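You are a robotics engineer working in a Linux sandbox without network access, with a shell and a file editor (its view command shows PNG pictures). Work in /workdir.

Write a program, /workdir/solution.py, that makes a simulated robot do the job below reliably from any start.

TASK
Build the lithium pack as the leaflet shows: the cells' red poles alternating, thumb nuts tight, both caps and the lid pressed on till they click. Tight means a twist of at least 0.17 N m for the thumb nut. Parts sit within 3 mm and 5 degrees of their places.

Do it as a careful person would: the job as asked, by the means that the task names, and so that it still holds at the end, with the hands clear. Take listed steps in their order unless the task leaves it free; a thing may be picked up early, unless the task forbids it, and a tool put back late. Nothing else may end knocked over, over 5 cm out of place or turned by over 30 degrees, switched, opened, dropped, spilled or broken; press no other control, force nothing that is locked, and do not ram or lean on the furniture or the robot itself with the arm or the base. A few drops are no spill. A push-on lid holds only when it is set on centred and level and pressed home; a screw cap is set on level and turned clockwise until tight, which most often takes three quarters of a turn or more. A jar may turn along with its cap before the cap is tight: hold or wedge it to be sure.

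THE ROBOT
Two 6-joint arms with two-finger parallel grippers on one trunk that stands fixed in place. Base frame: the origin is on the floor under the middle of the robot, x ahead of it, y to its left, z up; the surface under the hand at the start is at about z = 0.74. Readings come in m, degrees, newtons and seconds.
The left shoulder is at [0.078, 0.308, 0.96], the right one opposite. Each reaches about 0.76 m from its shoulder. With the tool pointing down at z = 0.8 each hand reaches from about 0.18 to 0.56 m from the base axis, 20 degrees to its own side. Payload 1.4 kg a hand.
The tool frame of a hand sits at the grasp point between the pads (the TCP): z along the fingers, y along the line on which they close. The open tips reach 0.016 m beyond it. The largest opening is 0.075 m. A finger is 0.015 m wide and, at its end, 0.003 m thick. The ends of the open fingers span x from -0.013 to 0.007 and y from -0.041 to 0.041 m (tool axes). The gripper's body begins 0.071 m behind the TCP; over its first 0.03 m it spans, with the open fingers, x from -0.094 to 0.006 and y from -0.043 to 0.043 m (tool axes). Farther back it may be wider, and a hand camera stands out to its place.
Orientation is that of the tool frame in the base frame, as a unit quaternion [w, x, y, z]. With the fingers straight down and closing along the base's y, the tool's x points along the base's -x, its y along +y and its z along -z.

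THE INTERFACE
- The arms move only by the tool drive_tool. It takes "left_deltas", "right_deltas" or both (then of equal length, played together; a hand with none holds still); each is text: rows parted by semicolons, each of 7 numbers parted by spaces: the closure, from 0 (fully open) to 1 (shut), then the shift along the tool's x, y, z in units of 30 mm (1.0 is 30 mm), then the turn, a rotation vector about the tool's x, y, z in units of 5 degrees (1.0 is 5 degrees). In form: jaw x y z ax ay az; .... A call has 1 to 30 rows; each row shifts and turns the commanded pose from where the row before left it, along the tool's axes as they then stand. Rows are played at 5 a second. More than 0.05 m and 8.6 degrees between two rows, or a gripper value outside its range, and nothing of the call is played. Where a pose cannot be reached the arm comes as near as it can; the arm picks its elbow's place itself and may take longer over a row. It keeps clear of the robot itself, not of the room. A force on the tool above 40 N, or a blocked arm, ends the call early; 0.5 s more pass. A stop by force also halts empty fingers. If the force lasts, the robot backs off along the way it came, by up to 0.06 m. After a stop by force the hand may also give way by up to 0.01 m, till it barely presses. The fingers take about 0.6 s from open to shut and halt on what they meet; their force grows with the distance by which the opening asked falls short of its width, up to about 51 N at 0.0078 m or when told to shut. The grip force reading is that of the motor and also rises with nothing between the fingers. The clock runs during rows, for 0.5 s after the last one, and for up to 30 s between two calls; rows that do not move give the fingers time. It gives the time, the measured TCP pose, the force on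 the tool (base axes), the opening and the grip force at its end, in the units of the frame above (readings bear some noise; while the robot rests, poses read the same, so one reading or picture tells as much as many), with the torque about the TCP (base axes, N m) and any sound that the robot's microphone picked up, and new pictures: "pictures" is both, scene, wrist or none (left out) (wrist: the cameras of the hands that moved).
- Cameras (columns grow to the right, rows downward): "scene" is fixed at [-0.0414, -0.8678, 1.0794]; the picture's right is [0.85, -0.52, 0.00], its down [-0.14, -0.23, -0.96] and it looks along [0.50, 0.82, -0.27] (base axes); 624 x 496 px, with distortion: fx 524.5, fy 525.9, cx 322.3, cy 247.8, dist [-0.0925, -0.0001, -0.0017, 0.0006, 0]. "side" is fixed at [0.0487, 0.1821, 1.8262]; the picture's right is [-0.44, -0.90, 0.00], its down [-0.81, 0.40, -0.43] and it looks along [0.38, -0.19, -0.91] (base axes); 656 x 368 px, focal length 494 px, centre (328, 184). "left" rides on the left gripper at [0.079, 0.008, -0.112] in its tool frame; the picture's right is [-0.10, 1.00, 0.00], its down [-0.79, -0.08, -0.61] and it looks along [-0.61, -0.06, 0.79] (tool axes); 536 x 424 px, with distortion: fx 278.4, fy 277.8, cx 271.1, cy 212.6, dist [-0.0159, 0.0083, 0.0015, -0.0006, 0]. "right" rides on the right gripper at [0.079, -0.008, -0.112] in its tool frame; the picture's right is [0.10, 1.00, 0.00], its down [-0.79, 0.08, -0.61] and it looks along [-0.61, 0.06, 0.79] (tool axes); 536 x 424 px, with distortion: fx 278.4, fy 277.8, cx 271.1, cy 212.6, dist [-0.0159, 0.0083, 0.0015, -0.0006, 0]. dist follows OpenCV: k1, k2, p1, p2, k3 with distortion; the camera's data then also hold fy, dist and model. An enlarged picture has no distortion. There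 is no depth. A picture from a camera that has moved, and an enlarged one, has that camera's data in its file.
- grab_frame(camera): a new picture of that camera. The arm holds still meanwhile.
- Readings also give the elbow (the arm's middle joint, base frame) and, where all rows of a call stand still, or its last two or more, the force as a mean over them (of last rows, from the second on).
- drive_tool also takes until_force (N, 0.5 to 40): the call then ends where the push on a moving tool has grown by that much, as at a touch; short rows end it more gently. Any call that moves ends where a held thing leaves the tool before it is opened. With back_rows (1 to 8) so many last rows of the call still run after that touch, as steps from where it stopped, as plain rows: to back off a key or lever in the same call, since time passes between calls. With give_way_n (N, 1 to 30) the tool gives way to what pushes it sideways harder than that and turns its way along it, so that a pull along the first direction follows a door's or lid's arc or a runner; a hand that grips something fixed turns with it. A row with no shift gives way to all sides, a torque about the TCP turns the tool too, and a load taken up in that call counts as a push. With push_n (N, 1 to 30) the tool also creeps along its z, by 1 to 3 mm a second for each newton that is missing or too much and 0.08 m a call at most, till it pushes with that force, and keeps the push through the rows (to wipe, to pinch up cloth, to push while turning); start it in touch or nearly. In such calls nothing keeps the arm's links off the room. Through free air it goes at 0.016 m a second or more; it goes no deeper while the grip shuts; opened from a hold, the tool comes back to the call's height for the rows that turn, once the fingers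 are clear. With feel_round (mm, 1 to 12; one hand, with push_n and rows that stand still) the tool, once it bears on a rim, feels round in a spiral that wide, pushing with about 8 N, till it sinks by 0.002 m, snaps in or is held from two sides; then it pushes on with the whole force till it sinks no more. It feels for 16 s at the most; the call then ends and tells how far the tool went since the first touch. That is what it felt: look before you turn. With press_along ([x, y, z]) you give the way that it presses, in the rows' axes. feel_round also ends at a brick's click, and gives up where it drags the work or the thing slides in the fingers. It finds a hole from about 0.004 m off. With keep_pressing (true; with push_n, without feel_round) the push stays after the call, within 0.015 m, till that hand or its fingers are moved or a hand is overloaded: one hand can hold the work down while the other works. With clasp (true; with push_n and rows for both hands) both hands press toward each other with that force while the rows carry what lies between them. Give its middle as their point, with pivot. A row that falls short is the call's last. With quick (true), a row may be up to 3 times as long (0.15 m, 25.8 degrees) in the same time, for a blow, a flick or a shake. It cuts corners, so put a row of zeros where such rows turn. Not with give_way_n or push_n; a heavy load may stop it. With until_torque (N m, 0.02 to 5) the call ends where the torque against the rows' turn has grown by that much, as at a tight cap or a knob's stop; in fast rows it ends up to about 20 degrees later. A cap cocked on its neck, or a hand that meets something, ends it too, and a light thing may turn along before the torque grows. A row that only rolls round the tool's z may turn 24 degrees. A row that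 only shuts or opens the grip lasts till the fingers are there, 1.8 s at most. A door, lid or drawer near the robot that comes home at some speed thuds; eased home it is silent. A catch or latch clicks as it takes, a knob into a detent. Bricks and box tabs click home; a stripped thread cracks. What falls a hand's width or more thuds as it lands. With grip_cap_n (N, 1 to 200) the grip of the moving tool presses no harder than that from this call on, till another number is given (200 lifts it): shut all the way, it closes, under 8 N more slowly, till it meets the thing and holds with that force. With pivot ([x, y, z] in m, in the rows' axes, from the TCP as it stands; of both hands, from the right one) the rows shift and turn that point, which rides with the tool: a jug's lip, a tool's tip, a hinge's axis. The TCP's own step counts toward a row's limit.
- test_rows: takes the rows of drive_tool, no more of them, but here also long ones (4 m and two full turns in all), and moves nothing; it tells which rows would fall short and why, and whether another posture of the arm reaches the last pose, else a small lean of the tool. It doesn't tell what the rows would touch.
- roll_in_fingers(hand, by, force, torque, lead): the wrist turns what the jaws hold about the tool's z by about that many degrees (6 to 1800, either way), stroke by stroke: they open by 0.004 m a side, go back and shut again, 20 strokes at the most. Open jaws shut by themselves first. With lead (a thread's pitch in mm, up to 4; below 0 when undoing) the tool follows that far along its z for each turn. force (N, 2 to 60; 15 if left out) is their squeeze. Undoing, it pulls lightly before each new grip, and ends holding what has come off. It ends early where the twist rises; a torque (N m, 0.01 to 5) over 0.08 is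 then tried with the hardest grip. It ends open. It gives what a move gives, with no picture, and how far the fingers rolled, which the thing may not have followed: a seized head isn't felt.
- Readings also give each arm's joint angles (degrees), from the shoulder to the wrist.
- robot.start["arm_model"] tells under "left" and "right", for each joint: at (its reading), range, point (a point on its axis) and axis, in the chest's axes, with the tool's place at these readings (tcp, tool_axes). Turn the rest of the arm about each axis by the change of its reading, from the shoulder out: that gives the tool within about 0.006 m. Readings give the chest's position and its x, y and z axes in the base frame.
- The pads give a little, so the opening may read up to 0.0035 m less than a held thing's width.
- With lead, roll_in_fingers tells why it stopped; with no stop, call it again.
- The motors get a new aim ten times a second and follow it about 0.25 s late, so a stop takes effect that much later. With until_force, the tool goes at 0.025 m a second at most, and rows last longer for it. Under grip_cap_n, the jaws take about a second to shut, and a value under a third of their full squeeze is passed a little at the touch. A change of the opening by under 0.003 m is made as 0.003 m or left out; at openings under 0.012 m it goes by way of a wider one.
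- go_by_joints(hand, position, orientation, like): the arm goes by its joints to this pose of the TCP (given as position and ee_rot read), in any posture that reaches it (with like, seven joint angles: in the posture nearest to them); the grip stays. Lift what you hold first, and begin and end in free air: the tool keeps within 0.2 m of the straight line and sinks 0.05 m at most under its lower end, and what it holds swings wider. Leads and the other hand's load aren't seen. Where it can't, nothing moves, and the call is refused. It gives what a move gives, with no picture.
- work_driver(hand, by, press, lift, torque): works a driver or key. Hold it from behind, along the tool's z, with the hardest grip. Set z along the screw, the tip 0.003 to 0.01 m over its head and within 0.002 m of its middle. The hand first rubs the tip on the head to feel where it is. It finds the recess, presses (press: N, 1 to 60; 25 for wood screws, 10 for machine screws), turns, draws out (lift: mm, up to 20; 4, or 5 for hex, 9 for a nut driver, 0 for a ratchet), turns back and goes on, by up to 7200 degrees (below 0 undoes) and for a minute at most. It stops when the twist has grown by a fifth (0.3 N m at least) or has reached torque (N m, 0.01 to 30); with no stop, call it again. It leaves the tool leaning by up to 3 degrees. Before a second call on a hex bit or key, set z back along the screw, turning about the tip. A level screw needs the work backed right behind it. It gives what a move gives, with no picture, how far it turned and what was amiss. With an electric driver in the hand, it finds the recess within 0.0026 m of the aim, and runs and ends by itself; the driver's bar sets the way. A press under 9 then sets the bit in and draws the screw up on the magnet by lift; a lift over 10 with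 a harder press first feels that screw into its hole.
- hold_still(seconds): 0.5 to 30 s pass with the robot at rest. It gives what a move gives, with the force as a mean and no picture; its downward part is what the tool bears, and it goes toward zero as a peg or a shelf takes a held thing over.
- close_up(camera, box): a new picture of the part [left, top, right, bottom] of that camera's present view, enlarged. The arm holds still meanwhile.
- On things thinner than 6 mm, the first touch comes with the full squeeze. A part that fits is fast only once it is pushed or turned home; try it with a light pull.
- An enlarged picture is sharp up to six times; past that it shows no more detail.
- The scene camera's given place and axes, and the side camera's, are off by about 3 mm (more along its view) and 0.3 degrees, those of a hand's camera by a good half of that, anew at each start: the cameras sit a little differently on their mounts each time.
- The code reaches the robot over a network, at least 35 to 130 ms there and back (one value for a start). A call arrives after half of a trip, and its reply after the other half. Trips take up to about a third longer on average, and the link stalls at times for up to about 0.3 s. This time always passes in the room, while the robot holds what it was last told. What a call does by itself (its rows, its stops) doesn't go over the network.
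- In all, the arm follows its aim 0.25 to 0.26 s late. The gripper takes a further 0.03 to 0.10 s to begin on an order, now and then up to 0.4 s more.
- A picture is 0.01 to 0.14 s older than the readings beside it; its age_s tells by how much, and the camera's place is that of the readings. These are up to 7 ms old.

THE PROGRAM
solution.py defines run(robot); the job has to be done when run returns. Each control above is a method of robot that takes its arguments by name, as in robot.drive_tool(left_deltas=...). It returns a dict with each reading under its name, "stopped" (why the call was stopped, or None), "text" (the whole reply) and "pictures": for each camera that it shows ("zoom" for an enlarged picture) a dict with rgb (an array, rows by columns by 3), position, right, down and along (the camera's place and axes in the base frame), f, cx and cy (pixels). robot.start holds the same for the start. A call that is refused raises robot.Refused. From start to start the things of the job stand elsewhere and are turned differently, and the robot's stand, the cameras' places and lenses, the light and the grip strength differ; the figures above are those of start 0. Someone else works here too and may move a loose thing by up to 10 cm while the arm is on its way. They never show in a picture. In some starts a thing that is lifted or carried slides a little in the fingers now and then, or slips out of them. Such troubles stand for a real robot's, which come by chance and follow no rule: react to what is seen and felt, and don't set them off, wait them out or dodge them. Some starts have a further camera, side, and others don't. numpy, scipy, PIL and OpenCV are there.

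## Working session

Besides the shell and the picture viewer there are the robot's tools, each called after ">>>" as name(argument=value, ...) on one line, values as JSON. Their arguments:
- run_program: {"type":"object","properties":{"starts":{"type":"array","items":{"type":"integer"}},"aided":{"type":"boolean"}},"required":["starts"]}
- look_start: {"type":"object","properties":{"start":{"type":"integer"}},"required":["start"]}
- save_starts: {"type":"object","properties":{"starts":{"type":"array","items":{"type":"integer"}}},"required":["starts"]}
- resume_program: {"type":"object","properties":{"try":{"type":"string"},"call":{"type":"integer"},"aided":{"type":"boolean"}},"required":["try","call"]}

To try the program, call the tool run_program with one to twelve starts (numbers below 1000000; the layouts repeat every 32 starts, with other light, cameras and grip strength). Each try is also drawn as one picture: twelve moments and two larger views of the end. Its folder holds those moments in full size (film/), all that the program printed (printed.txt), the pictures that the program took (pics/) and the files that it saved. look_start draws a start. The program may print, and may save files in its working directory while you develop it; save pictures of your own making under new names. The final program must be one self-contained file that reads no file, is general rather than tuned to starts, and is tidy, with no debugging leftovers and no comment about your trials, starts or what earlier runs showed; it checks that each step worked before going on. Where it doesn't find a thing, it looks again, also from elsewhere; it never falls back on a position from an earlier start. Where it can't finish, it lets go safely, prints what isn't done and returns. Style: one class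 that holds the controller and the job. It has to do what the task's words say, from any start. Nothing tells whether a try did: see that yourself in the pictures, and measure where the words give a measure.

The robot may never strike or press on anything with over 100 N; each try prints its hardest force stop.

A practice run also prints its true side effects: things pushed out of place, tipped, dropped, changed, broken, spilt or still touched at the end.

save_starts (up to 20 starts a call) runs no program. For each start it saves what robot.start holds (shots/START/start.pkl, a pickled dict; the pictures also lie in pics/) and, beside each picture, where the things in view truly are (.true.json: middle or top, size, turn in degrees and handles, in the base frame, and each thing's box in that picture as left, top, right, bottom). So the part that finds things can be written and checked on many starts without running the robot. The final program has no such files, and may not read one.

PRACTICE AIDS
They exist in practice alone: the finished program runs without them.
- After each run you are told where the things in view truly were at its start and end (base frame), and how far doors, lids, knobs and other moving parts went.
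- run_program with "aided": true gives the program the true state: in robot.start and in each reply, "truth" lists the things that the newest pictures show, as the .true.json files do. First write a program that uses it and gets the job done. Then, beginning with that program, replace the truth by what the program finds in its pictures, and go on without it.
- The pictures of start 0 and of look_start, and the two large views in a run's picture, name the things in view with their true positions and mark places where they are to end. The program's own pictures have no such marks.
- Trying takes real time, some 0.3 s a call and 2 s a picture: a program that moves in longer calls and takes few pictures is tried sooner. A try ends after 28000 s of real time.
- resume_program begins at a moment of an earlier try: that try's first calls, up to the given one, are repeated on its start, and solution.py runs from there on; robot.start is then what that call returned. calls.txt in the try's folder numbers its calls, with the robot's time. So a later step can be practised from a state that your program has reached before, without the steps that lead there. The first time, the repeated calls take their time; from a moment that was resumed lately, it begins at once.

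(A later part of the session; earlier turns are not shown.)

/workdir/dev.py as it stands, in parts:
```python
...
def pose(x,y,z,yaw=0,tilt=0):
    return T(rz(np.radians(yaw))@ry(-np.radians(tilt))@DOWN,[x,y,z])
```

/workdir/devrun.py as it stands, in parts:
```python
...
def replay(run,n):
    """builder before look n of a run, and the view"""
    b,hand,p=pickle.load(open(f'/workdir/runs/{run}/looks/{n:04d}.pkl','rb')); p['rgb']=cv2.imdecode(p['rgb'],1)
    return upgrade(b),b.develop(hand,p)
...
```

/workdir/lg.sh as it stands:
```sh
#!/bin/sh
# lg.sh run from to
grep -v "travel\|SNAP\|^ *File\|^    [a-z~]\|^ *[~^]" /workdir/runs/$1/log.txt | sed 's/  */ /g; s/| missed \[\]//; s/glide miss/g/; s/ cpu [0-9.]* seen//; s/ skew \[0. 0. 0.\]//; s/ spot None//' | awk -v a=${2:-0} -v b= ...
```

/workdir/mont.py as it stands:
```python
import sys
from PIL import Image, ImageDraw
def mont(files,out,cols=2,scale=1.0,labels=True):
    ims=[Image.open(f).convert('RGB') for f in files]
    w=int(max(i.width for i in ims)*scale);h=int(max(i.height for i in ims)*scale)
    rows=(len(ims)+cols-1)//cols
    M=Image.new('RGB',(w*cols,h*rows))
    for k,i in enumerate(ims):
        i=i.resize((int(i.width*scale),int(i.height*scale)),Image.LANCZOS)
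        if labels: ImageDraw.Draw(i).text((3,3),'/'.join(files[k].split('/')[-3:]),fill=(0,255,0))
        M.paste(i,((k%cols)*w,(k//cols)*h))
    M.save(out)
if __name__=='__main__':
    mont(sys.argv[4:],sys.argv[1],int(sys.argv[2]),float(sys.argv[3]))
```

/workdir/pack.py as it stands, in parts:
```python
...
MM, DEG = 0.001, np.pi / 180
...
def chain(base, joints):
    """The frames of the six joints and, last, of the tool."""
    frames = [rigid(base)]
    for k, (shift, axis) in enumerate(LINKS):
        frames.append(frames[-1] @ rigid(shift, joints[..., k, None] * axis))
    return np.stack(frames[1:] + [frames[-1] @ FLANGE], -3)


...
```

>>> run_program(starts=[1,2,4,10,11,25], aided=true)

```text
start 1: the program ran to its end; ended at 710 s after 485 calls; force stops 0; side effects: none; picture: runs/043_start1/film.png
truly, at the start (base frame, m): cell case middle [0.284, 0.125, 0.774], turned 180.0 degrees; lithium cell middle [0.244, -0.002, 0.798], turned -102.0 degrees; lithium cell middle [0.223, 0.246, 0.798], turned 171.0 degrees; lithium cell middle [0.285, 0.439, 0.798], turned 52.0 degrees; lithium cell middle [0.461, 0.119, 0.798], turned -127.0 degrees; air spacer middle [0.491, 0.404, 0.779], turned -111.0 degrees; air spacer middle [0.471, 0.352, 0.779], turned -111.0 degrees; air spacer middle [0.452, 0.301, 0.779], turned -111.0 degrees; bus bar middle [0.286, -0.232, 0.747], turned 93.0 degrees; bus bar middle [0.214, -0.129, 0.747], turned 112.0 degrees; bus bar middle [0.225, -0.386, 0.747], turned 169.0 degrees; thumb nut middle [0.527, -0.006, 0.752], turned -96.0 degrees; thumb nut middle [0.52, -0.209, 0.752], turned 101.0 degrees; thumb nut middle [0.281, -0.308, 0.752], turned 80.0 degrees; thumb nut middle [0.386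, 0.026, 0.752], turned -173.0 degrees; thumb nut middle [0.455, -0.104, 0.752], turned 110.0 degrees
truly, at the end (base frame, m): cell case middle [0.284, 0.125, 0.774], turned 180.0 degrees; lithium cell middle [0.258, 0.125, 0.803], turned 179.0 degrees; lithium cell middle [0.358, 0.124, 0.803], turned 180.0 degrees; lithium cell middle [0.21, 0.126, 0.803], turned 0.0 degrees; lithium cell middle [0.308, 0.125, 0.803], turned -1.0 degrees; air spacer middle [0.234, 0.125, 0.776], turned 180.0 degrees; air spacer middle [0.284, 0.124, 0.776], turned 180.0 degrees; air spacer middle [0.334, 0.124, 0.776], turned 180.0 degrees; bus bar middle [0.286, -0.232, 0.747], turned 93.0 degrees; bus bar middle [0.214, -0.129, 0.747], turned 112.0 degrees; bus bar middle [0.225, -0.386, 0.747], turned 169.0 degrees; thumb nut middle [0.527, -0.006, 0.752], turned -96.0 degrees; thumb nut middle [0.52, -0.209, 0.752], turned 101.0 degrees; thumb nut middle [0.281, -0.308, 0.752], turned 80.0 degrees; thumb nut middle [0.386, 0.026, 0.752], turned -173.0 degrees; thumb nut middle [0.455, -0.104, 0.752], turned 110.0 degrees

start 2: the program ran to its end; ended at 594 s after 416 calls; force stops 0; side effects: none; picture: runs/043_start2/film.png
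truly, at the start (base frame, m): cell case middle [0.459, 0.048, 0.774], turned -89.0 degrees; lithium cell middle [0.325, 0.456, 0.798], turned -109.0 degrees; lithium cell middle [0.405, 0.311, 0.798], turned -118.0 degrees; lithium cell middle [0.32, 0.29, 0.798], turned -168.0 degrees; lithium cell middle [0.303, 0.156, 0.798], turned -16.0 degrees; air spacer middle [0.542, 0.364, 0.779], turned -100.0 degrees; air spacer middle [0.532, 0.31, 0.779], turned -100.0 degrees; air spacer middle [0.523, 0.256, 0.779], turned -100.0 degrees; bus bar middle [0.405, -0.21, 0.747], turned 25.0 degrees; bus bar middle [0.307, -0.228, 0.747], turned 3.0 degrees; bus bar middle [0.297, -0.401, 0.747], turned 33.0 degrees; thumb nut middle [0.607, 0.076, 0.752], turned 154.0 degrees; thumb nut middle [0.417, -0.276, 0.752], turned -150.0 degrees; thumb nut middle [0.557, 0.13, 0.752], turned -137.0 degrees; thumb nut middle [0.441, -0.117, 0.752], turned -164.0 degrees; thumb nut middle [0.373, -0.098, 0.752], turned 178.0 degrees
truly, at the end (base frame, m): cell case middle [0.339, 0.048, 0.774], turned -88.0 degrees; lithium cell middle [0.342, -0.027, 0.803], turned 92.0 degrees; lithium cell middle [0.34, 0.022, 0.803], turned -89.0 degrees; lithium cell middle [0.337, 0.123, 0.803], turned -88.0 degrees; lithium cell middle [0.339, 0.073, 0.803], turned 92.0 degrees; air spacer middle [0.338, 0.098, 0.776], turned -88.0 degrees; air spacer middle [0.34, 0.048, 0.776], turned -88.0 degrees; air spacer middle [0.341, -0.002, 0.776], turned -88.0 degrees; bus bar middle [0.405, -0.21, 0.747], turned 25.0 degrees; bus bar middle [0.307, -0.228, 0.747], turned 3.0 degrees; bus bar middle [0.297, -0.401, 0.747], turned 33.0 degrees; thumb nut middle [0.607, 0.076, 0.752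], turned 154.0 degrees; thumb nut middle [0.417, -0.276, 0.752], turned -150.0 degrees; thumb nut middle [0.557, 0.13, 0.752], turned -137.0 degrees; thumb nut middle [0.441, -0.117, 0.752], turned -164.0 degrees; thumb nut middle [0.373, -0.098, 0.752], turned 178.0 degrees

start 4: the program ran to its end; ended at 724 s after 483 calls; force stops 0; side effects: none; picture: runs/043_start4/film.png
truly, at the start (base frame, m): cell case middle [0.34, 0.124, 0.774], turned 70.0 degrees; lithium cell middle [0.457, 0.495, 0.798], turned -79.0 degrees; lithium cell middle [0.308, 0.318, 0.798], turned 81.0 degrees; lithium cell middle [0.206, 0.313, 0.798], turned 17.0 degrees; lithium cell middle [0.233, 0.504, 0.798], turned -110.0 degrees; air spacer middle [0.508, 0.409, 0.779], turned -91.0 degrees; air spacer middle [0.507, 0.354, 0.779], turned -91.0 degrees; air spacer middle [0.506, 0.299, 0.779], turned -91.0 degrees; bus bar middle [0.342, -0.136, 0.747], turned 106.0 degrees; bus bar middle [0.274, -0.342, 0.747], turned 121.0 degrees; bus bar middle [0.206, -0.175, 0.747], turned 94.0 degrees; thumb nut middle [0.236, -0.11, 0.752], turned 97.0 degrees; thumb nut middle [0.291, -0.202, 0.752], turned 111.0 degrees; thumb nut middle [0.362, -0.039, 0.752], turned -112.0 degrees; thumb nut middle [0.269, -0.043, 0.752], turned -66.0 degrees; thumb nut middle [0.183, -0.047, 0.752], turned -47.0 degrees
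truly, at the end (base frame, m): cell case middle [0.34, 0.124, 0.774], turned 70.0 degrees; lithium cell middle [0.365, 0.194, 0.803], turned -110.0 degrees; lithium cell middle [0.315, 0.053, 0.803], turned 70.0 degrees; lithium cell middle [0.332, 0.101, 0.803], turned -110.0 degrees; lithium cell middle [0.348, 0.147, 0.803], turned 70.0 degrees; air spacer middle [0.357, 0.171, 0.776], turned -110.0 degrees; air spacer middle [0.323, 0.077, 0.776], turned -110.0 degrees; air spacer middle [0.34, 0.124, 0.776], turned -110.0 degrees; bus bar middle [0.342, -0.136, 0.747], turned 106.0 degrees; bus bar middle [0.274, -0.342, 0.747], turned 121.0 degrees; bus bar middle [0.206, -0.175, 0.747], turned 94.0 degrees; thumb nut middle [0.236, -0.11, 0.752], turned 97.0 degrees; thumb nut middle [0.291, -0.202, 0.752], turned 111.0 degrees; thumb nut middle [0.362, -0.039, 0.752], turned -112.0 degrees; thumb nut middle [0.269, -0.043, 0.752], turned -66.0 degrees; thumb nut middle [0.482, 0.015, 0.752], turned 172.0 degrees

start 10: the program ran to its end; ended at 1090 s after 693 calls; force stops 0; side effects: none; picture: runs/043_start10/film.png
truly, at the start (base frame, m): cell case middle [0.39, -0.025, 0.774], turned -93.0 degrees; lithium cell middle [0.294, 0.143, 0.798], turned 141.0 degrees; lithium cell middle [0.219, 0.249, 0.798], turned 29.0 degrees; lithium cell middle [0.357, 0.402, 0.798], turned -86.0 degrees; lithium cell middle [0.245, 0.399, 0.798], turned 131.0 degrees; air spacer middle [0.426, 0.254, 0.779], turned -70.0 degrees; air spacer middle [0.445, 0.202, 0.779], turned -70.0 degrees; air spacer middle [0.464, 0.151, 0.779], turned -70.0 degrees; bus bar middle [0.328, -0.313, 0.747], turned -120.0 degrees; bus bar middle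 [0.294, -0.39, 0.747], turned 18.0 degrees; bus bar middle [0.211, -0.189, 0.747], turned -156.0 degrees; thumb nut middle [0.488, -0.035, 0.752], turned 95.0 degrees; thumb nut middle [0.272, -0.059, 0.752], turned 49.0 degrees; thumb nut middle [0.243, 0.0, 0.752], turned -105.0 degrees; thumb nut middle [0.215, -0.127, 0.752], turned 165.0 degrees; thumb nut middle [0.216, -0.465, 0.752], turned -109.0 degrees
truly, at the end (base frame, m): cell case middle [0.344, -0.025, 0.774], turned -93.0 degrees; lithium cell middle [0.343, -0.05, 0.803], turned -93.0 degrees; lithium cell middle [0.334, 0.163, 0.798], turned 179.0 degrees; lithium cell middle [0.357, 0.402, 0.798], turned -86.0 degrees; lithium cell middle [0.348, 0.049, 0.803], turned -93.0 degrees; air spacer middle [0.341, -0.076, 0.776], turned -93.0 degrees; air spacer middle [0.346, 0.025, 0.776], turned -93.0 degrees; air spacer middle [0.344, -0.026, 0.776], turned -93.0 degrees; bus bar middle [0.328, -0.313, 0.747], turned -120.0 degrees; bus bar middle [0.294, -0.39, 0.747], turned 18.0 degrees; bus bar middle [0.211, -0.189, 0.747], turned -156.0 degrees; thumb nut middle [0.488, -0.035, 0.752], turned 95.0 degrees; thumb nut middle [0.227, 0.067, 0.752], turned 77.0 degrees; thumb nut middle [0.243, 0.0, 0.752], turned -105.0 degrees; thumb nut middle [0.215, -0.127, 0.752], turned 165.0 degrees; thumb nut middle [0.216, -0.465, 0.752], turned -109.0 degrees
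gave up cell at (-25, 0)

start 11: the program ran to its end; ended at 917 s after 622 calls; force stops 0; side effects: none; picture: runs/043_start11/film.png
truly, at the start (base frame, m): cell case middle [0.404, -0.115, 0.774], turned -116.0 degrees; lithium cell middle [0.198, 0.176, 0.798], turned 159.0 degrees; lithium cell middle [0.295, 0.229, 0.798], turned -17.0 degrees; lithium cell middle [0.399, 0.351, 0.798], turned -59.0 degrees; lithium cell middle [0.258, 0.072, 0.798], turned 135.0 degrees; air spacer middle [0.442, 0.258, 0.779], turned -101.0 degrees; air spacer middle [0.432, 0.204, 0.779], turned -101.0 degrees; air spacer middle [0.422, 0.15, 0.779], turned -101.0 degrees; bus bar middle [0.31, -0.413, 0.747], turned -177.0 degrees; bus bar middle [0.355, -0.562, 0.747], turned 67.0 degrees; bus bar middle [0.24, -0.546, 0.747], turned 105.0 degrees; thumb nut middle [0.348, 0.06, 0.752], turned -61.0 degrees; thumb nut middle [0.293, -0.617, 0.752], turned 25.0 degrees; thumb nut middle [0.398, -0.276, 0.752], turned 64.0 degrees; thumb nut middle [0.207, -0.192, 0.752], turned -143.0 degrees; thumb nut middle [0.228, -0.261, 0.752], turned -84.0 degrees
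truly, at the end (base frame, m): cell case middle [0.346, -0.085, 0.774], turned -109.0 degrees; lithium cell middle [0.322, -0.155, 0.803], turned 71.0 degrees; lithium cell middle [0.37, -0.014, 0.803], turned -109.0 degrees; lithium cell middle [0.338, -0.11, 0.803], turned -109.0 degrees; lithium cell middle [0.354, -0.062, 0.803], turned 71.0 degrees; air spacer middle [0.329, -0.132, 0.776], turned -109.0 degrees; air spacer middle [0.346, -0.085, 0.776], turned -109.0 degrees; air spacer middle [0.361, -0.037, 0.776], turned -109.0 degrees; bus bar middle [0.31, -0.413, 0.747], turned -177.0 degrees; bus bar middle [0.355, -0.562, 0.747], turned 67.0 degrees; bus bar middle [0.24, -0.546, 0.747], turned 105.0 degrees; thumb nut middle [0.343, 0.056, 0.751], turned -34.0 degrees; thumb nut middle [0.293, -0.617, 0.752], turned 25.0 degrees; thumb nut middle [0.398, -0.276, 0.752], turned 64.0 degrees; thumb nut middle [0.207, -0.192, 0.752], turned -143.0 degrees; thumb nut middle [0.228, -0.261, 0.752], turned -84.0 degrees

start 25: the program ran to its end; ended at 794 s after 550 calls; force stops 0; side effects: none; picture: runs/043_start25/film.png
truly, at the start (base frame, m): cell case middle [0.566, -0.066, 0.774], turned 166.0 degrees; lithium cell middle [0.715, 0.398, 0.798], turned -154.0 degrees; lithium cell middle [0.556, 0.085, 0.798], turned -169.0 degrees; lithium cell middle [0.414, 0.503, 0.798], turned 32.0 degrees; lithium cell middle [0.58, 0.424, 0.798], turned 30.0 degrees; air spacer middle [0.465, 0.296, 0.779], turned -95.0 degrees; air spacer middle [0.46, 0.242, 0.779], turned -95.0 degrees; air spacer middle [0.455, 0.187, 0.779], turned -95.0 degrees; bus bar middle [0.438, -0.195, 0.747], turned 42.0 degrees; bus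 bar middle [0.371, -0.127, 0.747], turned -10.0 degrees; bus bar middle [0.503, -0.277, 0.747], turned -8.0 degrees; thumb nut middle [0.66, -0.238, 0.752], turned -76.0 degrees; thumb nut middle [0.443, 0.1, 0.752], turned 0.0 degrees; thumb nut middle [0.345, 0.045, 0.752], turned 47.0 degrees; thumb nut middle [0.572, -0.478, 0.752], turned 163.0 degrees; thumb nut middle [0.531, -0.226, 0.752], turned 58.0 degrees
truly, at the end (base frame, m): cell case middle [0.403, -0.094, 0.774], turned 106.0 degrees; lithium cell middle [0.381, -0.022, 0.803], turned -74.0 degrees; lithium cell middle [0.41, -0.119, 0.803], turned -74.0 degrees; lithium cell middle [0.424, -0.166, 0.803], turned 107.0 degrees; lithium cell middle [0.396, -0.071, 0.803], turned 107.0 degrees; air spacer middle [0.388, -0.046, 0.776], turned -74.0 degrees; air spacer middle [0.403, -0.094, 0.776], turned 106.0 degrees; air spacer middle [0.417, -0.142, 0.776], turned -74.0 degrees; bus bar middle [0.425, -0.292, 0.747], turned 94.0 degrees; bus bar middle [0.349, -0.251, 0.747], turned -36.0 degrees; bus bar middle [0.503, -0.277, 0.747], turned -8.0 degrees; thumb nut middle [0.66, -0.238, 0.752], turned -76.0 degrees; thumb nut middle [0.443, 0.1, 0.752], turned 0.0 degrees; thumb nut middle [0.345, 0.045, 0.752], turned 47.0 degrees; thumb nut middle [0.572, -0.478, 0.752], turned 163.0 degrees; thumb nut middle [0.531, -0.226, 0.752], turned 58.0 degrees
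```

```bash
cd /workdir; for k in 1 2 4 10 11 25; do echo "== $k"; grep -E "SCENE|RESTS|shove|stand_up|TROUBLE|GIVEUP|FILLED|NODUMP|DUMPFAIL|dislodge|Trace" runs/043_start$k/log.txt | sed -E 's/ +/ /g; s/skew \[[^]]*\]//; s/tilt -?[0-9]+ //' | cut -c1-150; done
```

```text
== 1
 116 161.0 SCENE near_flat
 137 196.4 RESTS cell 2 True [244.4 365.8 758. ] axis [-0.5 0.8 0. ]
 137 196.4 dislodge cell at (-75, 0)
 141 204.1 shove [left cell 2 cost 22.0 press 12.0 from [244.6 366.1 758. ] to [337.6 296.3 758. ] yaw 85 117]
 159 234.2 dislodge cell at (-75, 0)
 163 245.1 shove [left cell 2 cost 20.2 press 0.0 from [295.4 332.7 758. ] to [234.1 285.5 758. ] yaw 135 81]
 175 267.3 dislodge cell at (-75, 0)
 179 274.8 shove [left cell 2 cost 12.3 press 12.0 from [233.7 280.2 758. ] to [271.4 273.6 758. ] yaw 122 57]
 211 336.3 stand_up [left cell 2 g86 cost 8.6  spot [0.314, 0.365]]
 260 396.6 FILLED cell at (-75, 0)
 260 396.6 SCENE far_flat
 260 396.6 NODUMP cell
 288 436.1 FILLED cell at (25, 0)
 288 436.1 SCENE on_rack
 307 460.1 RESTS cell 4 True [422.6 386.8 778.1] axis [ 0.6 -0.8 -0. ]
 307 460.1 stand_up [left cell 4 g84 cost 26.4  spot [0.465, 0.328]]
 372 553.2 FILLED cell at (-25, 0)
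 372 553.2 SCENE on_rack
 398 590.2 RESTS cell 5 True [359.9 418.1 757.3] axis [ 0.9 -0.4 0.2]
 398 590.2 stand_up [left cell 5 g85 cost 5.0  spot [0.361, 0.417]]
 427 630.1 TROUBLE stopped in row 5 (left hand): the held thing left the tool; the commanded pose is now the measured one
 484 703.1 FILLED cell at (75, 0)
== 2
 153 228.4 SCENE far_flat
 165 256.6 TROUBLE stopped in row 11 (right hand): the arm was blocked; the commanded pose is now the measured one
 165 256.6 DUMPFAIL stopped in row 11 (right hand): the arm was blocked; the commanded pose is now the measured one
 168 262.0 TROUBLE stopped in row 9 (right hand): the arm was blocked; the commanded pose is now the measured one
 174 268.7 TROUBLE stopped in row 1 (right hand): the arm was blocked; the commanded pose is now the measured one
 179 274.9 TROUBLE stopped in row 3 (right hand): the arm was blocked; the commanded pose is now the measured one
 184 281.0 TROUBLE stopped in row 3 (right hand): the arm was blocked; the commanded pose is now the measured one
 189 286.9 TROUBLE stopped in row 3 (right hand): the arm was blocked; the commanded pose is now the measured one
 196 298.3 TROUBLE stopped in row 1 (right hand): the arm was blocked; the commanded pose is now the measured one
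 253 364.4 FILLED cell at (-75, 0)
 253 364.4 SCENE on_rack
 273 391.1 RESTS cell 3 True [411. 388. 764.6] axis [ 0.9 -0.3 0.2]
 273 391.1 stand_up [left cell 3 g84 cost 11.1  spot [0.413, 0.387]]
 320 457.7 FILLED cell at (25, 0)
 320 457.7 SCENE on_rack
 320 457.7 NODUMP cell
 366 521.7 FILLED cell at (-25, 0)
 366 521.7 SCENE far_flat
 366 521.7 NODUMP cell
 415 586.8 FILLED cell at (75, 0)
== 4
 101 145.6 SCENE near_flat
 131 197.2 RESTS cell 2 True [206.2 89.5 758. ] axis [-0.1 1. -0. ]
 131 197.2 dislodge cell at (-75, 0)
 135 206.3 shove [left cell 2 cost 22.6 press 12.0 from [206.2 90. 758.1] to [220.1 105.8 758.1] yaw -110 -123]
 149 231.6 dislodge cell at (-75, 0)
 153 240.2 shove [left cell 2 cost 17.0 press 12.0 from [221.1 102.5 758.1] to [212.8 141.6 758.1] yaw 53 28]
 185 294.8 stand_up [left cell 2 g86 cost 13.8  spot [0.241, 0.216]]
 207 323.4 TROUBLE the cell is not where it should be
 263 405.2 FILLED cell at (-75, 0)
 263 405.2 SCENE far_flat
 263 405.2 NODUMP cell
 286 441.5 FILLED cell at (25, 0)
 286 441.5 SCENE on_rack
 306 470.6 RESTS cell 3 True [461. 409.3 779.1] axis [ 0.6 -0.8 -0. ]
 306 470.6 dislodge cell at (-25, 0)
 310 481.2 stand_up [left cell 3 g84 cost 30.1  spot [0.528, 0.319]]
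 358 546.4 FILLED cell at (-25, 0)
 358 546.4 SCENE on_rack
 377 569.2 RESTS cell 4 True [329.4 673.4 780. ] axis [-0.1 1. -0. ]
 381 576.4 TROUBLE the cell is not where it should be
 391 587.0 dislodge cell at (75, 0)
 395 597.5 shove [left cell 4 cost 0.9 press 0.0 from [398. 376.4 758. ] to [378.2 475.9 758. ] yaw -143 -142]
 408 621.7 stand_up [left cell 4 g85 cost 8.7  spot [0.388, 0.354]]
 417 636.9 TROUBLE stopped in row 6 (left hand): the held thing left the tool; the commanded pose is now the measured one
 423 641.4 stand_up [left cell 4 g86 cost 7.8  spot [0.36, 0.421]]
 435 658.1 TROUBLE the fingers missed the cell
 439 665.7 stand_up [left cell 4 g84 cost 12.4  spot [0.374, 0.38]]
 482 719.6 FILLED cell at (75, 0)
== 10
 142 197.1 SCENE near_flat
 160 220.3 RESTS cell 5 True [239.7 394.3 758.1] axis [-0.4 0.9 -0. ]
 160 220.3 stand_up [left cell 5 g85 cost 7.6  spot [0.19, 0.495]]
 169 230.9 TROUBLE things have moved round the cell
 169 230.9 stand_up [left cell 5 g86 cost 6.4  spot [0.285, 0.448]]
 232 315.6 FILLED cell at (-75, 0)
 232 315.6 SCENE far_flat
 232 315.6 NODUMP cell
 258 355.9 FILLED cell at (25, 0)
 258 355.9 SCENE on_rack
 275 377.8 RESTS cell 2 True [415.7 145.8 778.1] axis [ 0.6 0.8 -0. ]
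 275 377.8 stand_up [left cell 2 g85 cost 27.3  spot [0.406, 0.131]]
 297 409.6 dislodge cell at (-25, 0)
 323 451.0 shove [left cell 2 cost 16.9 press 12.0 from [404.8 149.6 774.8] to [370.2 191.2 774.8] yaw 105 148]
 327 462.5 TROUBLE the cell is not where it should be
 352 506.4 dislodge cell at (-25, 0)
 356 515.5 shove [left cell 2 cost 15.3 press 0.0 from [409.2 155.2 780.6] to [342.6 167.8 780.6] yaw -82 -35]
 360 526.7 TROUBLE the cell is not where it should be
 370 541.7 dislodge cell at (-25, 0)
 377 559.1 shove [left cell 2 cost 15.0 press 0.0 from [408.9 157.1 774.2] to [341.2 175.9 774.2] yaw -108 -56]
 381 570.6 TROUBLE the cell is not where it should be
 389 580.4 dislodge cell at (-25, 0)
 406 616.1 shove [left cell 2 cost 9.1 press 0.0 from [408.6 155.6 778.8] to [330.8 203. 778.8] yaw -175 -105]
 410 624.3 TROUBLE the cell is not where it should be
 418 634.7 dislodge cell at (-25, 0)
 443 669.9 shove [left cell 2 cost 15.5 press 0.0 from [405.2 147.6 770.7] to [321.2 177. 770.7] yaw 77 144]
 447 681.2 TROUBLE the cell is not where it should be
 452 687.1 dislodge cell at (-25, 0)
 456 697.7 shove [left cell 2 cost 9.5 press 0.0 from [403.7 193.5 758. ] to [295.8 200.3 758. ] yaw -86 -14]
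 469 725.1 dislodge cell at (-25, 0)
 473 733.3 shove [right cell 2 cost 7.5 press 0.0 from [309.1 211.5 758. ] to [310.8 209.4 758. ] yaw 97 126]
 487 766.7 stand_up [left cell 2 g94 cost 8.5  spot [0.343, 0.202]]
 507 798.8 stand_up [left cell 2 g94 cost 10.8  spot [0.327, 0.212]]
 525 824.6 stand_up [left cell 2 g84 cost 14.2  spot [0.334, 0.201]]
 528 831.3 TROUBLE things have moved round the cell
 528 831.3 dislodge cell at (-25, 0)
 532 841.7 shove [left cell 2 cost 1.3 press 0.0 from [317.8 215.6 758.9] to [275.3 217.5 758.9] yaw 129 141]
 544 863.2 stand_up [left cell 2 g85 cost 7.6  spot [0.335, 0.189]]
 547 868.5 TROUBLE things have moved round the cell
 547 868.5 stand_up [left cell 2 g95 cost 9.6  spot [0.336, 0.189]]
 564 887.8 dislodge cell at (-25, 0)
 568 895.9 shove [left cell 2 cost 0.8 press 0.0 from [314.1 196.2 758. ] to [302. 161.9 758. ] yaw -76 -55]
 580 922.8 stand_up [left cell 2 g84 cost 10.2  spot [0.337, 0.143]]
 583 929.5 TROUBLE things have moved round the cell
 583 929.5 stand_up [left cell 2 g94 cost 12.2  spot [0.338, 0.142]]
 601 950.1 stand_up [left cell 2 g84 cost 9.3  spot [0.338, 0.145]]
 604 956.0 TROUBLE things have moved round the cell
 604 956.0 stand_up [left cell 2 g94 cost 11.4  spot [0.338, 0.145]]
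 621 975.4 dislodge cell at (-25, 0)
 625 983.6 shove [left cell 2 cost 0.7 press 0.0 from [320.8 150.1 758. ] to [284.7 149.9 758. ] yaw -133 -128]
 638 1003.2 stand_up [left cell 2 g84 cost 8.8  spot [0.335, 0.149]]
 641 1008.2 TROUBLE things have moved round the cell
 641 1008.2 stand_up [left cell 2 g94 cost 10.8  spot [0.335, 0.149]]
 658 1026.9 dislodge cell at (-25, 0)
 662 1034.8 shove [left cell 2 cost 1.0 press 0.0 from [318.9 153.1 758. ] to [272.8 163.6 758. ] yaw 175 175]
 675 1056.3 stand_up [left cell 2 g95 cost 8.8  spot [0.352, 0.161]]
 692 1083.1 GIVEUP cell at (-25, 0) a part is missing or out of reach
== 11
 141 196.1 SCENE far_flat
 162 236.5 RESTS cell 4 True [494.6 -62.2 758.1] axis [ 0.6 -0.8 0. ]
 162 236.5 dislodge cell at (-75, 0)
 166 245.6 shove [right cell 4 cost 3.1 press 0.0 from [493.4 -62.8 758.1] to [489.8 28.2 758.1] yaw -115 -151]
 182 273.6 stand_up [right cell 4 g86 cost 14.6  spot [0.489, -0.088]]
 197 294.1 stand_up [right cell 4 g97 cost 9.8  spot [0.503, -0.178]]
 202 304.1 TROUBLE the cell is not where it should be
 206 309.4 stand_up [right cell 4 g86 cost 10.8  spot [0.497, -0.141]]
 211 317.2 TROUBLE things have moved round the cell
 211 317.2 stand_up [right cell 4 g95 cost 7.6  spot [0.502, -0.266]]
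 214 321.6 TROUBLE things have moved round the cell
 214 321.6 stand_up [right cell 4 g85 cost 9.6  spot [0.502, -0.267]]
 247 362.2 TROUBLE stopped in row 7 (right hand): the held thing left the tool; the commanded pose is now the measured one
 264 380.8 TROUBLE stopped in row 7 (right hand): the held thing left the tool; the commanded pose is now the measured one
 297 415.8 FILLED cell at (-75, 0)
 297 415.8 SCENE on_rack
 315 442.5 RESTS cell 2 True [408.9 251.9 777.6] axis [ 0.6 -0.8 -0. ]
 315 442.5 stand_up [left cell 2 g84 cost 25.0  spot [0.41, 0.25]]
 332 468.1 dislodge cell at (25, 0)
 336 477.0 shove [left cell 2 cost 5.8 press 0.0 from [367.3 286.7 757.9] to [309.6 209.3 757.9] yaw 70 1]
 348 502.8 stand_up [left cell 2 g87 cost 9.9  spot [0.313, 0.222]]
 351 508.1 TROUBLE things have moved round the cell
 351 508.1 stand_up [left cell 2 g97 cost 12.0  spot [0.313, 0.222]]
 411 571.3 FILLED cell at (25, 0)
 411 571.3 SCENE on_rack
 428 594.5 RESTS cell 5 True [386.8 154.5 779.5] axis [ 0.6 0.8 -0. ]
 428 594.5 stand_up [left cell 5 g85 cost 25.5  spot [0.388, 0.156]]
 446 623.2 dislodge cell at (-25, 0)
 450 634.5 shove [right cell 5 cost 5.2 press 0.0 from [364.7 162.9 762.5] to [273.5 164.9 762.5] yaw 102 154]
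 466 668.5 dislodge cell at (-25, 0)
 470 677.5 shove [left cell 5 cost 4.1 press 0.0 from [288.8 184.5 758. ] to [285.1 280.2 758. ] yaw 65 72]
 484 709.5 stand_up [left cell 5 g85 cost 6.6  spot [0.3, 0.231]]
 487 714.1 TROUBLE things have moved round the cell
 487 714.1 stand_up [left cell 5 g95 cost 8.5  spot [0.297, 0.249]]
 538 773.0 FILLED cell at (-25, 0)
 538 773.0 SCENE near_flat
 556 796.3 RESTS cell 3 True [289.8 38.8 758. ] axis [-0.7 0.8 0. ]
 556 796.3 dislodge cell at (75, 0)
 560 806.8 shove [right cell 3 cost 6.8 press 0.0 from [290.2 39.1 758. ] to [286.6 99. 758. ] yaw -51 -107]
 575 842.1 stand_up [left cell 3 g87 cost 7.6  spot [0.317, 0.098]]
 621 911.7 FILLED cell at (75, 0)
== 25
 189 287.3 SCENE far_flat
 189 287.3 NODUMP cell
 250 374.2 FILLED cell at (-75, 0)
 250 374.2 SCENE far_flat
 275 410.9 RESTS cell 2 True [484.3 395.4 758. ] axis [ 0.6 0.8 -0. ]
 275 410.9 dislodge cell at (25, 0)
 279 420.1 shove [left cell 2 cost 1.0 press 0.0 from [484. 395.8 758. ] to [417.9 381.4 758. ] yaw 56 94]
 292 444.8 stand_up [left cell 2 g84 cost 8.0  spot [0.371, 0.442]]
 311 469.1 stand_up [left cell 2 g84 cost 8.0  spot [0.351, 0.428]]
 330 492.3 stand_up [left cell 2 g85 cost 6.2  spot [0.317, 0.401]]
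 390 571.0 FILLED cell at (25, 0)
 390 571.0 SCENE on_rack
 411 600.9 RESTS cell 3 True [333.4 295.5 763.6] axis [ 0.9 -0.4 0.2]
 411 600.9 stand_up [left cell 3 g85 cost 8.5  spot [0.353, 0.286]]
 485 702.9 FILLED cell at (-25, 0)
 485 702.9 SCENE on_rack
 485 702.9 NODUMP cell
 548 784.4 FILLED cell at (75, 0)
```

```bash
cd /workdir && cat sl.sh; ./sl.sh 043_start10 485 530 170; echo; ./sl.sh 043_start2 153 200 190 | head -50
```

```text
#!/bin/sh
# short log: sl.sh run from to
./lg.sh $1 ${2:-0} ${3:-99999} 400 | grep -v " g \[\|line_up\|bear\| jaws\| release\| withdraw\| lift \| look \(left\|right\)\|look_at" | sed "s/; the commanded pose is now the measured one//g; s/\['stop.*//; s/(the readings are from after the stop)//" | cut -c1-${4:-170}
 487 766.7 forget cell 2
 487 766.7 fill cell at (-25, 0)
 487 766.7 stand_up [left cell 2 tilt 90 g94 cost 8.5 spot [0.343, 0.202]]
 487 766.7 take [left cell 2 tilt 90 g94 cost 8.5 spot [0.343, 0.202]]
 498 786.0 forget cell 2
 503 793.6 search cell 2
 507 798.8 forget cell 2
 507 798.8 fill cell at (-25, 0)
 507 798.8 stand_up [left cell 2 tilt 90 g94 cost 10.8 spot [0.327, 0.212]]
 507 798.8 take [left cell 2 tilt 90 g94 cost 10.8 spot [0.327, 0.212]]
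 516 810.8 forget cell 2
 521 818.1 search cell 2
 525 824.6 forget cell 2
 525 824.6 fill cell at (-25, 0)
 525 824.6 stand_up [left cell 2 tilt 90 g84 cost 14.2 spot [0.334, 0.201]]
 525 824.6 take [left cell 2 tilt 90 g84 cost 14.2 spot [0.334, 0.201]]
 528 831.3 TROUBLE things have moved round the cell
 528 831.3 recover
 528 831.3 search 
 528 831.3 fill cell at (-25, 0)
 528 831.3 bring_case
 528 831.3 dislodge cell at (-25, 0)
 528 831.3 forget cell 2
 528 831.3 search cell 2+cell 3+cell 4+cell 5

 153 228.4 INSPECT spacer at (50, 0) [0.3 0.5 0.2 0.2] True True
 153 228.4 SCENE far_flat
 153 228.4 take [right cell 2 tilt 52 g39 cost 5.0]
 165 256.6 ! drive_tool {} stopped in row 11 (right hand): the arm was blocked []
 165 256.6 TROUBLE stopped in row 11 (right hand): the arm was blocked
 165 256.6 DUMPFAIL stopped in row 11 (right hand): the arm was blocked
 165 256.6 recover
 165 256.6 empty right
 166 257.6 set_down [right cell 2 tilt 52 g39 cost 8.1 spot [0.315, 0.267]] True
 166 257.6 anchor right
 168 262.0 ! drive_tool {} stopped in row 9 (right hand): the arm was blocked []
 168 262.0 TROUBLE stopped in row 9 (right hand): the arm was blocked
 168 262.0 recover
 168 262.0 empty right
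 169 263.0 set_down [right cell 2 tilt 52 g39 cost 8.2 spot [0.318, 0.26]] True
 169 263.0 anchor right
 174 268.7 ! drive_tool {} stopped in row 1 (right hand): the arm was blocked []
 174 268.7 TROUBLE stopped in row 1 (right hand): the arm was blocked
 174 268.7 recover
 174 268.7 empty right
 175 269.7 set_down [right cell 2 tilt 52 g39 cost 8.2 spot [0.297, 0.273]] True
 175 269.7 anchor right
 179 274.9 ! drive_tool {} stopped in row 3 (right hand): the arm was blocked []
 179 274.9 TROUBLE stopped in row 3 (right hand): the arm was blocked
 179 274.9 recover
 179 274.9 empty right
 180 275.9 set_down [right cell 2 tilt 52 g39 cost 8.2 spot [0.304, 0.278]] True
 180 275.9 anchor right
 184 281.0 ! drive_tool {} stopped in row 3 (right hand): the arm was blocked []
 184 281.0 TROUBLE stopped in row 3 (right hand): the arm was blocked
 184 281.0 recover
 184 281.0 empty right
 185 282.0 set_down [right cell 2 tilt 52 g39 cost 8.1 spot [0.309, 0.265]] True
 185 282.0 anchor right
 189 286.9 ! drive_tool {} stopped in row 3 (right hand): the arm was blocked []
 189 286.9 TROUBLE stopped in row 3 (right hand): the arm was blocked
 189 286.9 recover
 189 286.9 empty right
 190 287.9 set_down [right cell 2 tilt 52 g39 cost 9.7 spot [0.493, 0.152]] True
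 190 287.9 anchor right
 193 294.9 anchor right
 196 298.3 ! drive_tool {} stopped in row 1 (right hand): the arm was blocked []
 196 298.3 TROUBLE stopped in row 1 (right hand): the arm was blocked
 196 298.3 recover
 196 298.3 empty right
 197 299.3 set_down [right cell 2 tilt 52 g39 cost 8.1 spot [0.497, 0.151]] True
 197 299.3 anchor right
```

```bash
cd /workdir && ./lg.sh 043_start10 487 508 230 | cut -c1-230; ls runs/043_start10/ov | sed -n '1,400p' | awk -F. '$1>=485 && $1<=530' | tr '\n' ' '; echo; ./lg.sh 043_start2 153 170 230; ls runs/043_start2/ov | awk -F. '$1>=150 && $1<=200' | tr '\n' ' '; sed -n 160,170p runs/043_start2/calls.txt | cut -c1-200
```

```text
 487 766.7 forget cell 2
 487 766.7 look right cell4 rack1 cell2  
 487 766.7 fill cell at (-25, 0)
 487 766.7 stand_up [left cell 2 tilt 90 g94 cost 8.5 spot [0.343, 0.202]]
 487 766.7 take [left cell 2 tilt 90 g94 cost 8.5 spot [0.343, 0.202]]
 489 774.8 jaws 69.0 -> 69.0 0.0
 491 779.4 look left cell5 cell3 cell2 rack1 case0  
 491 779.4 line_up left cell 2 0.0015
 492 780.9 g [0.2 0.7 0.7] [ 0.2 0.1 -0.2] F [-6.2 2.9 1.2] z 58.7
 493 780.9 look left cell5 cell2 rack1 case0  
 494 782.6 g [ 0.4 -1.6 0.6] [-0.2 0. 0.1] F [ 4.2 -1.8 0. ] z 25.5
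 494 782.6 line_up left cell 2 0.0012
 495 783.4 g [-0.4 -1.4 0.4] [-0.1 0.1 0.2] F [ 0.1 -0.4 0.9] z 25.2
 496 784.1 g [-1. -0.3 -0.6] [-0.1 0.2 0.1] F [-1.3 0.4 1.4] z 24.2
 497 784.1 look left cell2 rack1 case0  
 498 786.0 jaws 0.0 -> 54.9 53.8
 498 786.0 forget cell 2
 499 790.5 bear left 0
 501 792.3 jaws 75.0 -> 74.8 0.0
 502 793.6 g [-1.2 0.1 -1.2] [-0.1 -0.1 0. ] F [-4.3 0.7 1.7] z 141.8
 503 793.6 look left nut16 spacer9 cell5 cell3 case0 | missed ['cell 2'] 
 503 793.6 search cell 2
 503 793.6 look_at 
 505 798.8 jaws 75.0 -> 74.8 0.1
 507 798.8 forget cell 2
 507 798.8 look left cell5 cell4 rack1 cell2  
 507 798.8 fill cell at (-25, 0)
 507 798.8 stand_up [left cell 2 tilt 90 g94 cost 10.8 spot [0.327, 0.212]]
 507 798.8 take [left cell 2 tilt 90 g94 cost 10.8 spot [0.327, 0.212]]
 508 801.6 jaws 69.0 -> 68.8 0.0
0487.jpg 0491.jpg 0493.jpg 0497.jpg 0503.jpg 0507.jpg 0510.jpg 0513.jpg 0515.jpg 0521.jpg 0525.jpg 0528.jpg 
 153 228.4 look left nut16 nut15 nut14 bar11 spacer9 spacer8 spacer7 rack1 case0  
 153 228.4 INSPECT spacer at (50, 0) [0.3 0.5 0.2 0.2] True True
 153 228.4 SCENE far_flat
 153 228.4 take [right cell 2 tilt 52 g39 cost 5.0]
 155 239.7 jaws 44.0 -> 43.9 0.1
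 158 248.3 look right cell5 cell4 cell3 cell2  
 158 248.3 line_up right cell 2 0.0015
 159 249.7 g [ 1.6 -0.1 3.2] [ 0.1 -0.2 -0.1] F [0.8 0.8 1.4] z 123.0
 160 250.5 g [ 0.7 0.5 -0. ] [ 0.1 -0.3 -0.1] F [4. 7.1 0.5] z 119.8
 161 250.5 look right cell5 cell4 cell3 cell2  
 162 252.1 g [-0.2 0.9 0.1] [-0.1 -0.3 -0.2] F [0.7 0.5 0.9] z 86.9
 162 252.1 line_up right cell 2 0.0012
 163 252.1 look right cell4 cell3 cell2  
 164 253.3 jaws 0.0 -> 35.9 49.8
 164 253.3 lift right 0.039
 165 256.6 ! drive_tool {} stopped in row 11 (right hand): the arm was blocked []
 165 256.6 TROUBLE stopped in row 11 (right hand): the arm was blocked; the commanded pose is now the measured one
 165 256.6 DUMPFAIL stopped in row 11 (right hand): the arm was blocked; the commanded pose is now the measured one
 165 256.6 recover
 165 256.6 empty right
 166 257.6 set_down [right cell 2 tilt 52 g39 cost 8.1 spot [0.315, 0.267]] True
 166 257.6 anchor right
 168 262.0 ! drive_tool {} stopped in row 9 (right hand): the arm was blocked []
 168 262.0 TROUBLE stopped in row 9 (right hand): the arm was blocked; the commanded pose is now the measured one
 168 262.0 recover
 168 262.0 empty right
 169 263.0 set_down [right cell 2 tilt 52 g39 cost 8.2 spot [0.318, 0.26]] True
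 169 263.0 anchor right
0153.jpg 0158.jpg 0161.jpg 0163.jpg 0172.jpg 0178.jpg 0183.jpg 0188.jpg 0193.jpg 0200.jpg 160 250.5 s drive_tool
161 250.6 s grab_frame
162 252.1 s drive_tool
163 252.2 s grab_frame
164 253.3 s drive_tool
165 256.6 s drive_tool
166 257.6 s drive_tool
167 259.1 s go_by_joints
168 262.0 s drive_tool
169 263.0 s drive_tool
170 264.6 s go_by_joints
```

```bash
cd /workdir && python3 mont.py tmp/a.png 3 0.75 runs/043_start10/ov/{0491,0497,0503,0507,0515,0521}.jpg runs/043_start2/ov/{0163,0172,0183}.jpg; ls runs/043_start2/film; cat > t113.py <<'E'
from off import *; from devrun import *
for n in (163,172,178,183):
    b,v=replay('043_start2',n); h=b.hands[1]
    print(n,h.joints/DEG,h.pose[:3,3]/MM,[ (chain(hh.base,hh.joints)[[2,3,6],:3,3]/MM).round().tolist() for hh in b.hands])
E
python3 t113.py
```

```text
00_0s.png
01_24s.png
02_66s.png
03_92s.png
04_121s.png
05_153s.png
06_195s.png
07_252s.png
08_312s.png
09_387s.png
10_483s.png
11_594s.png
163 [ 62.1  61.8 -34.9 -79.2  32.2  29.5] [319.  289.1 826.9] [[[78.0, 327.0, 1224.0], [222.0, 533.0, 1242.0], [198.0, 512.0, 1000.0]], [[178.0, -77.0, 1085.0], [294.0, 140.0, 1028.0], [304.0, 311.0, 859.0]]]
172 [ 72.3  49.5 -17.8 -86.4 -23.7 -18.9] [317.5 257.  850.4] [[[78.0, 327.0, 1224.0], [222.0, 533.0, 1242.0], [198.0, 512.0, 1000.0]], [[127.0, -89.0, 1131.0], [200.0, 139.0, 1054.0], [301.0, 280.0, 886.0]]]
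178 [ 71.2  46.9 -12.5 -93.4  -7.1  -3.9] [293.7 271.8 852.8] [[[78.0, 327.0, 1224.0], [222.0, 533.0, 1242.0], [198.0, 512.0, 1000.0]], [[128.0, -98.0, 1140.0], [204.0, 125.0, 1051.0], [280.0, 292.0, 890.0]]]
183 [ 72.2  49.4 -19.3 -87.2 -16.1 -11.7] [306.2 275.4 859.9] [[[78.0, 327.0, 1224.0], [222.0, 533.0, 1242.0], [198.0, 512.0, 1000.0]], [[127.0, -90.0, 1132.0], [201.0, 141.0, 1060.0], [290.0, 296.0, 896.0]]]
```

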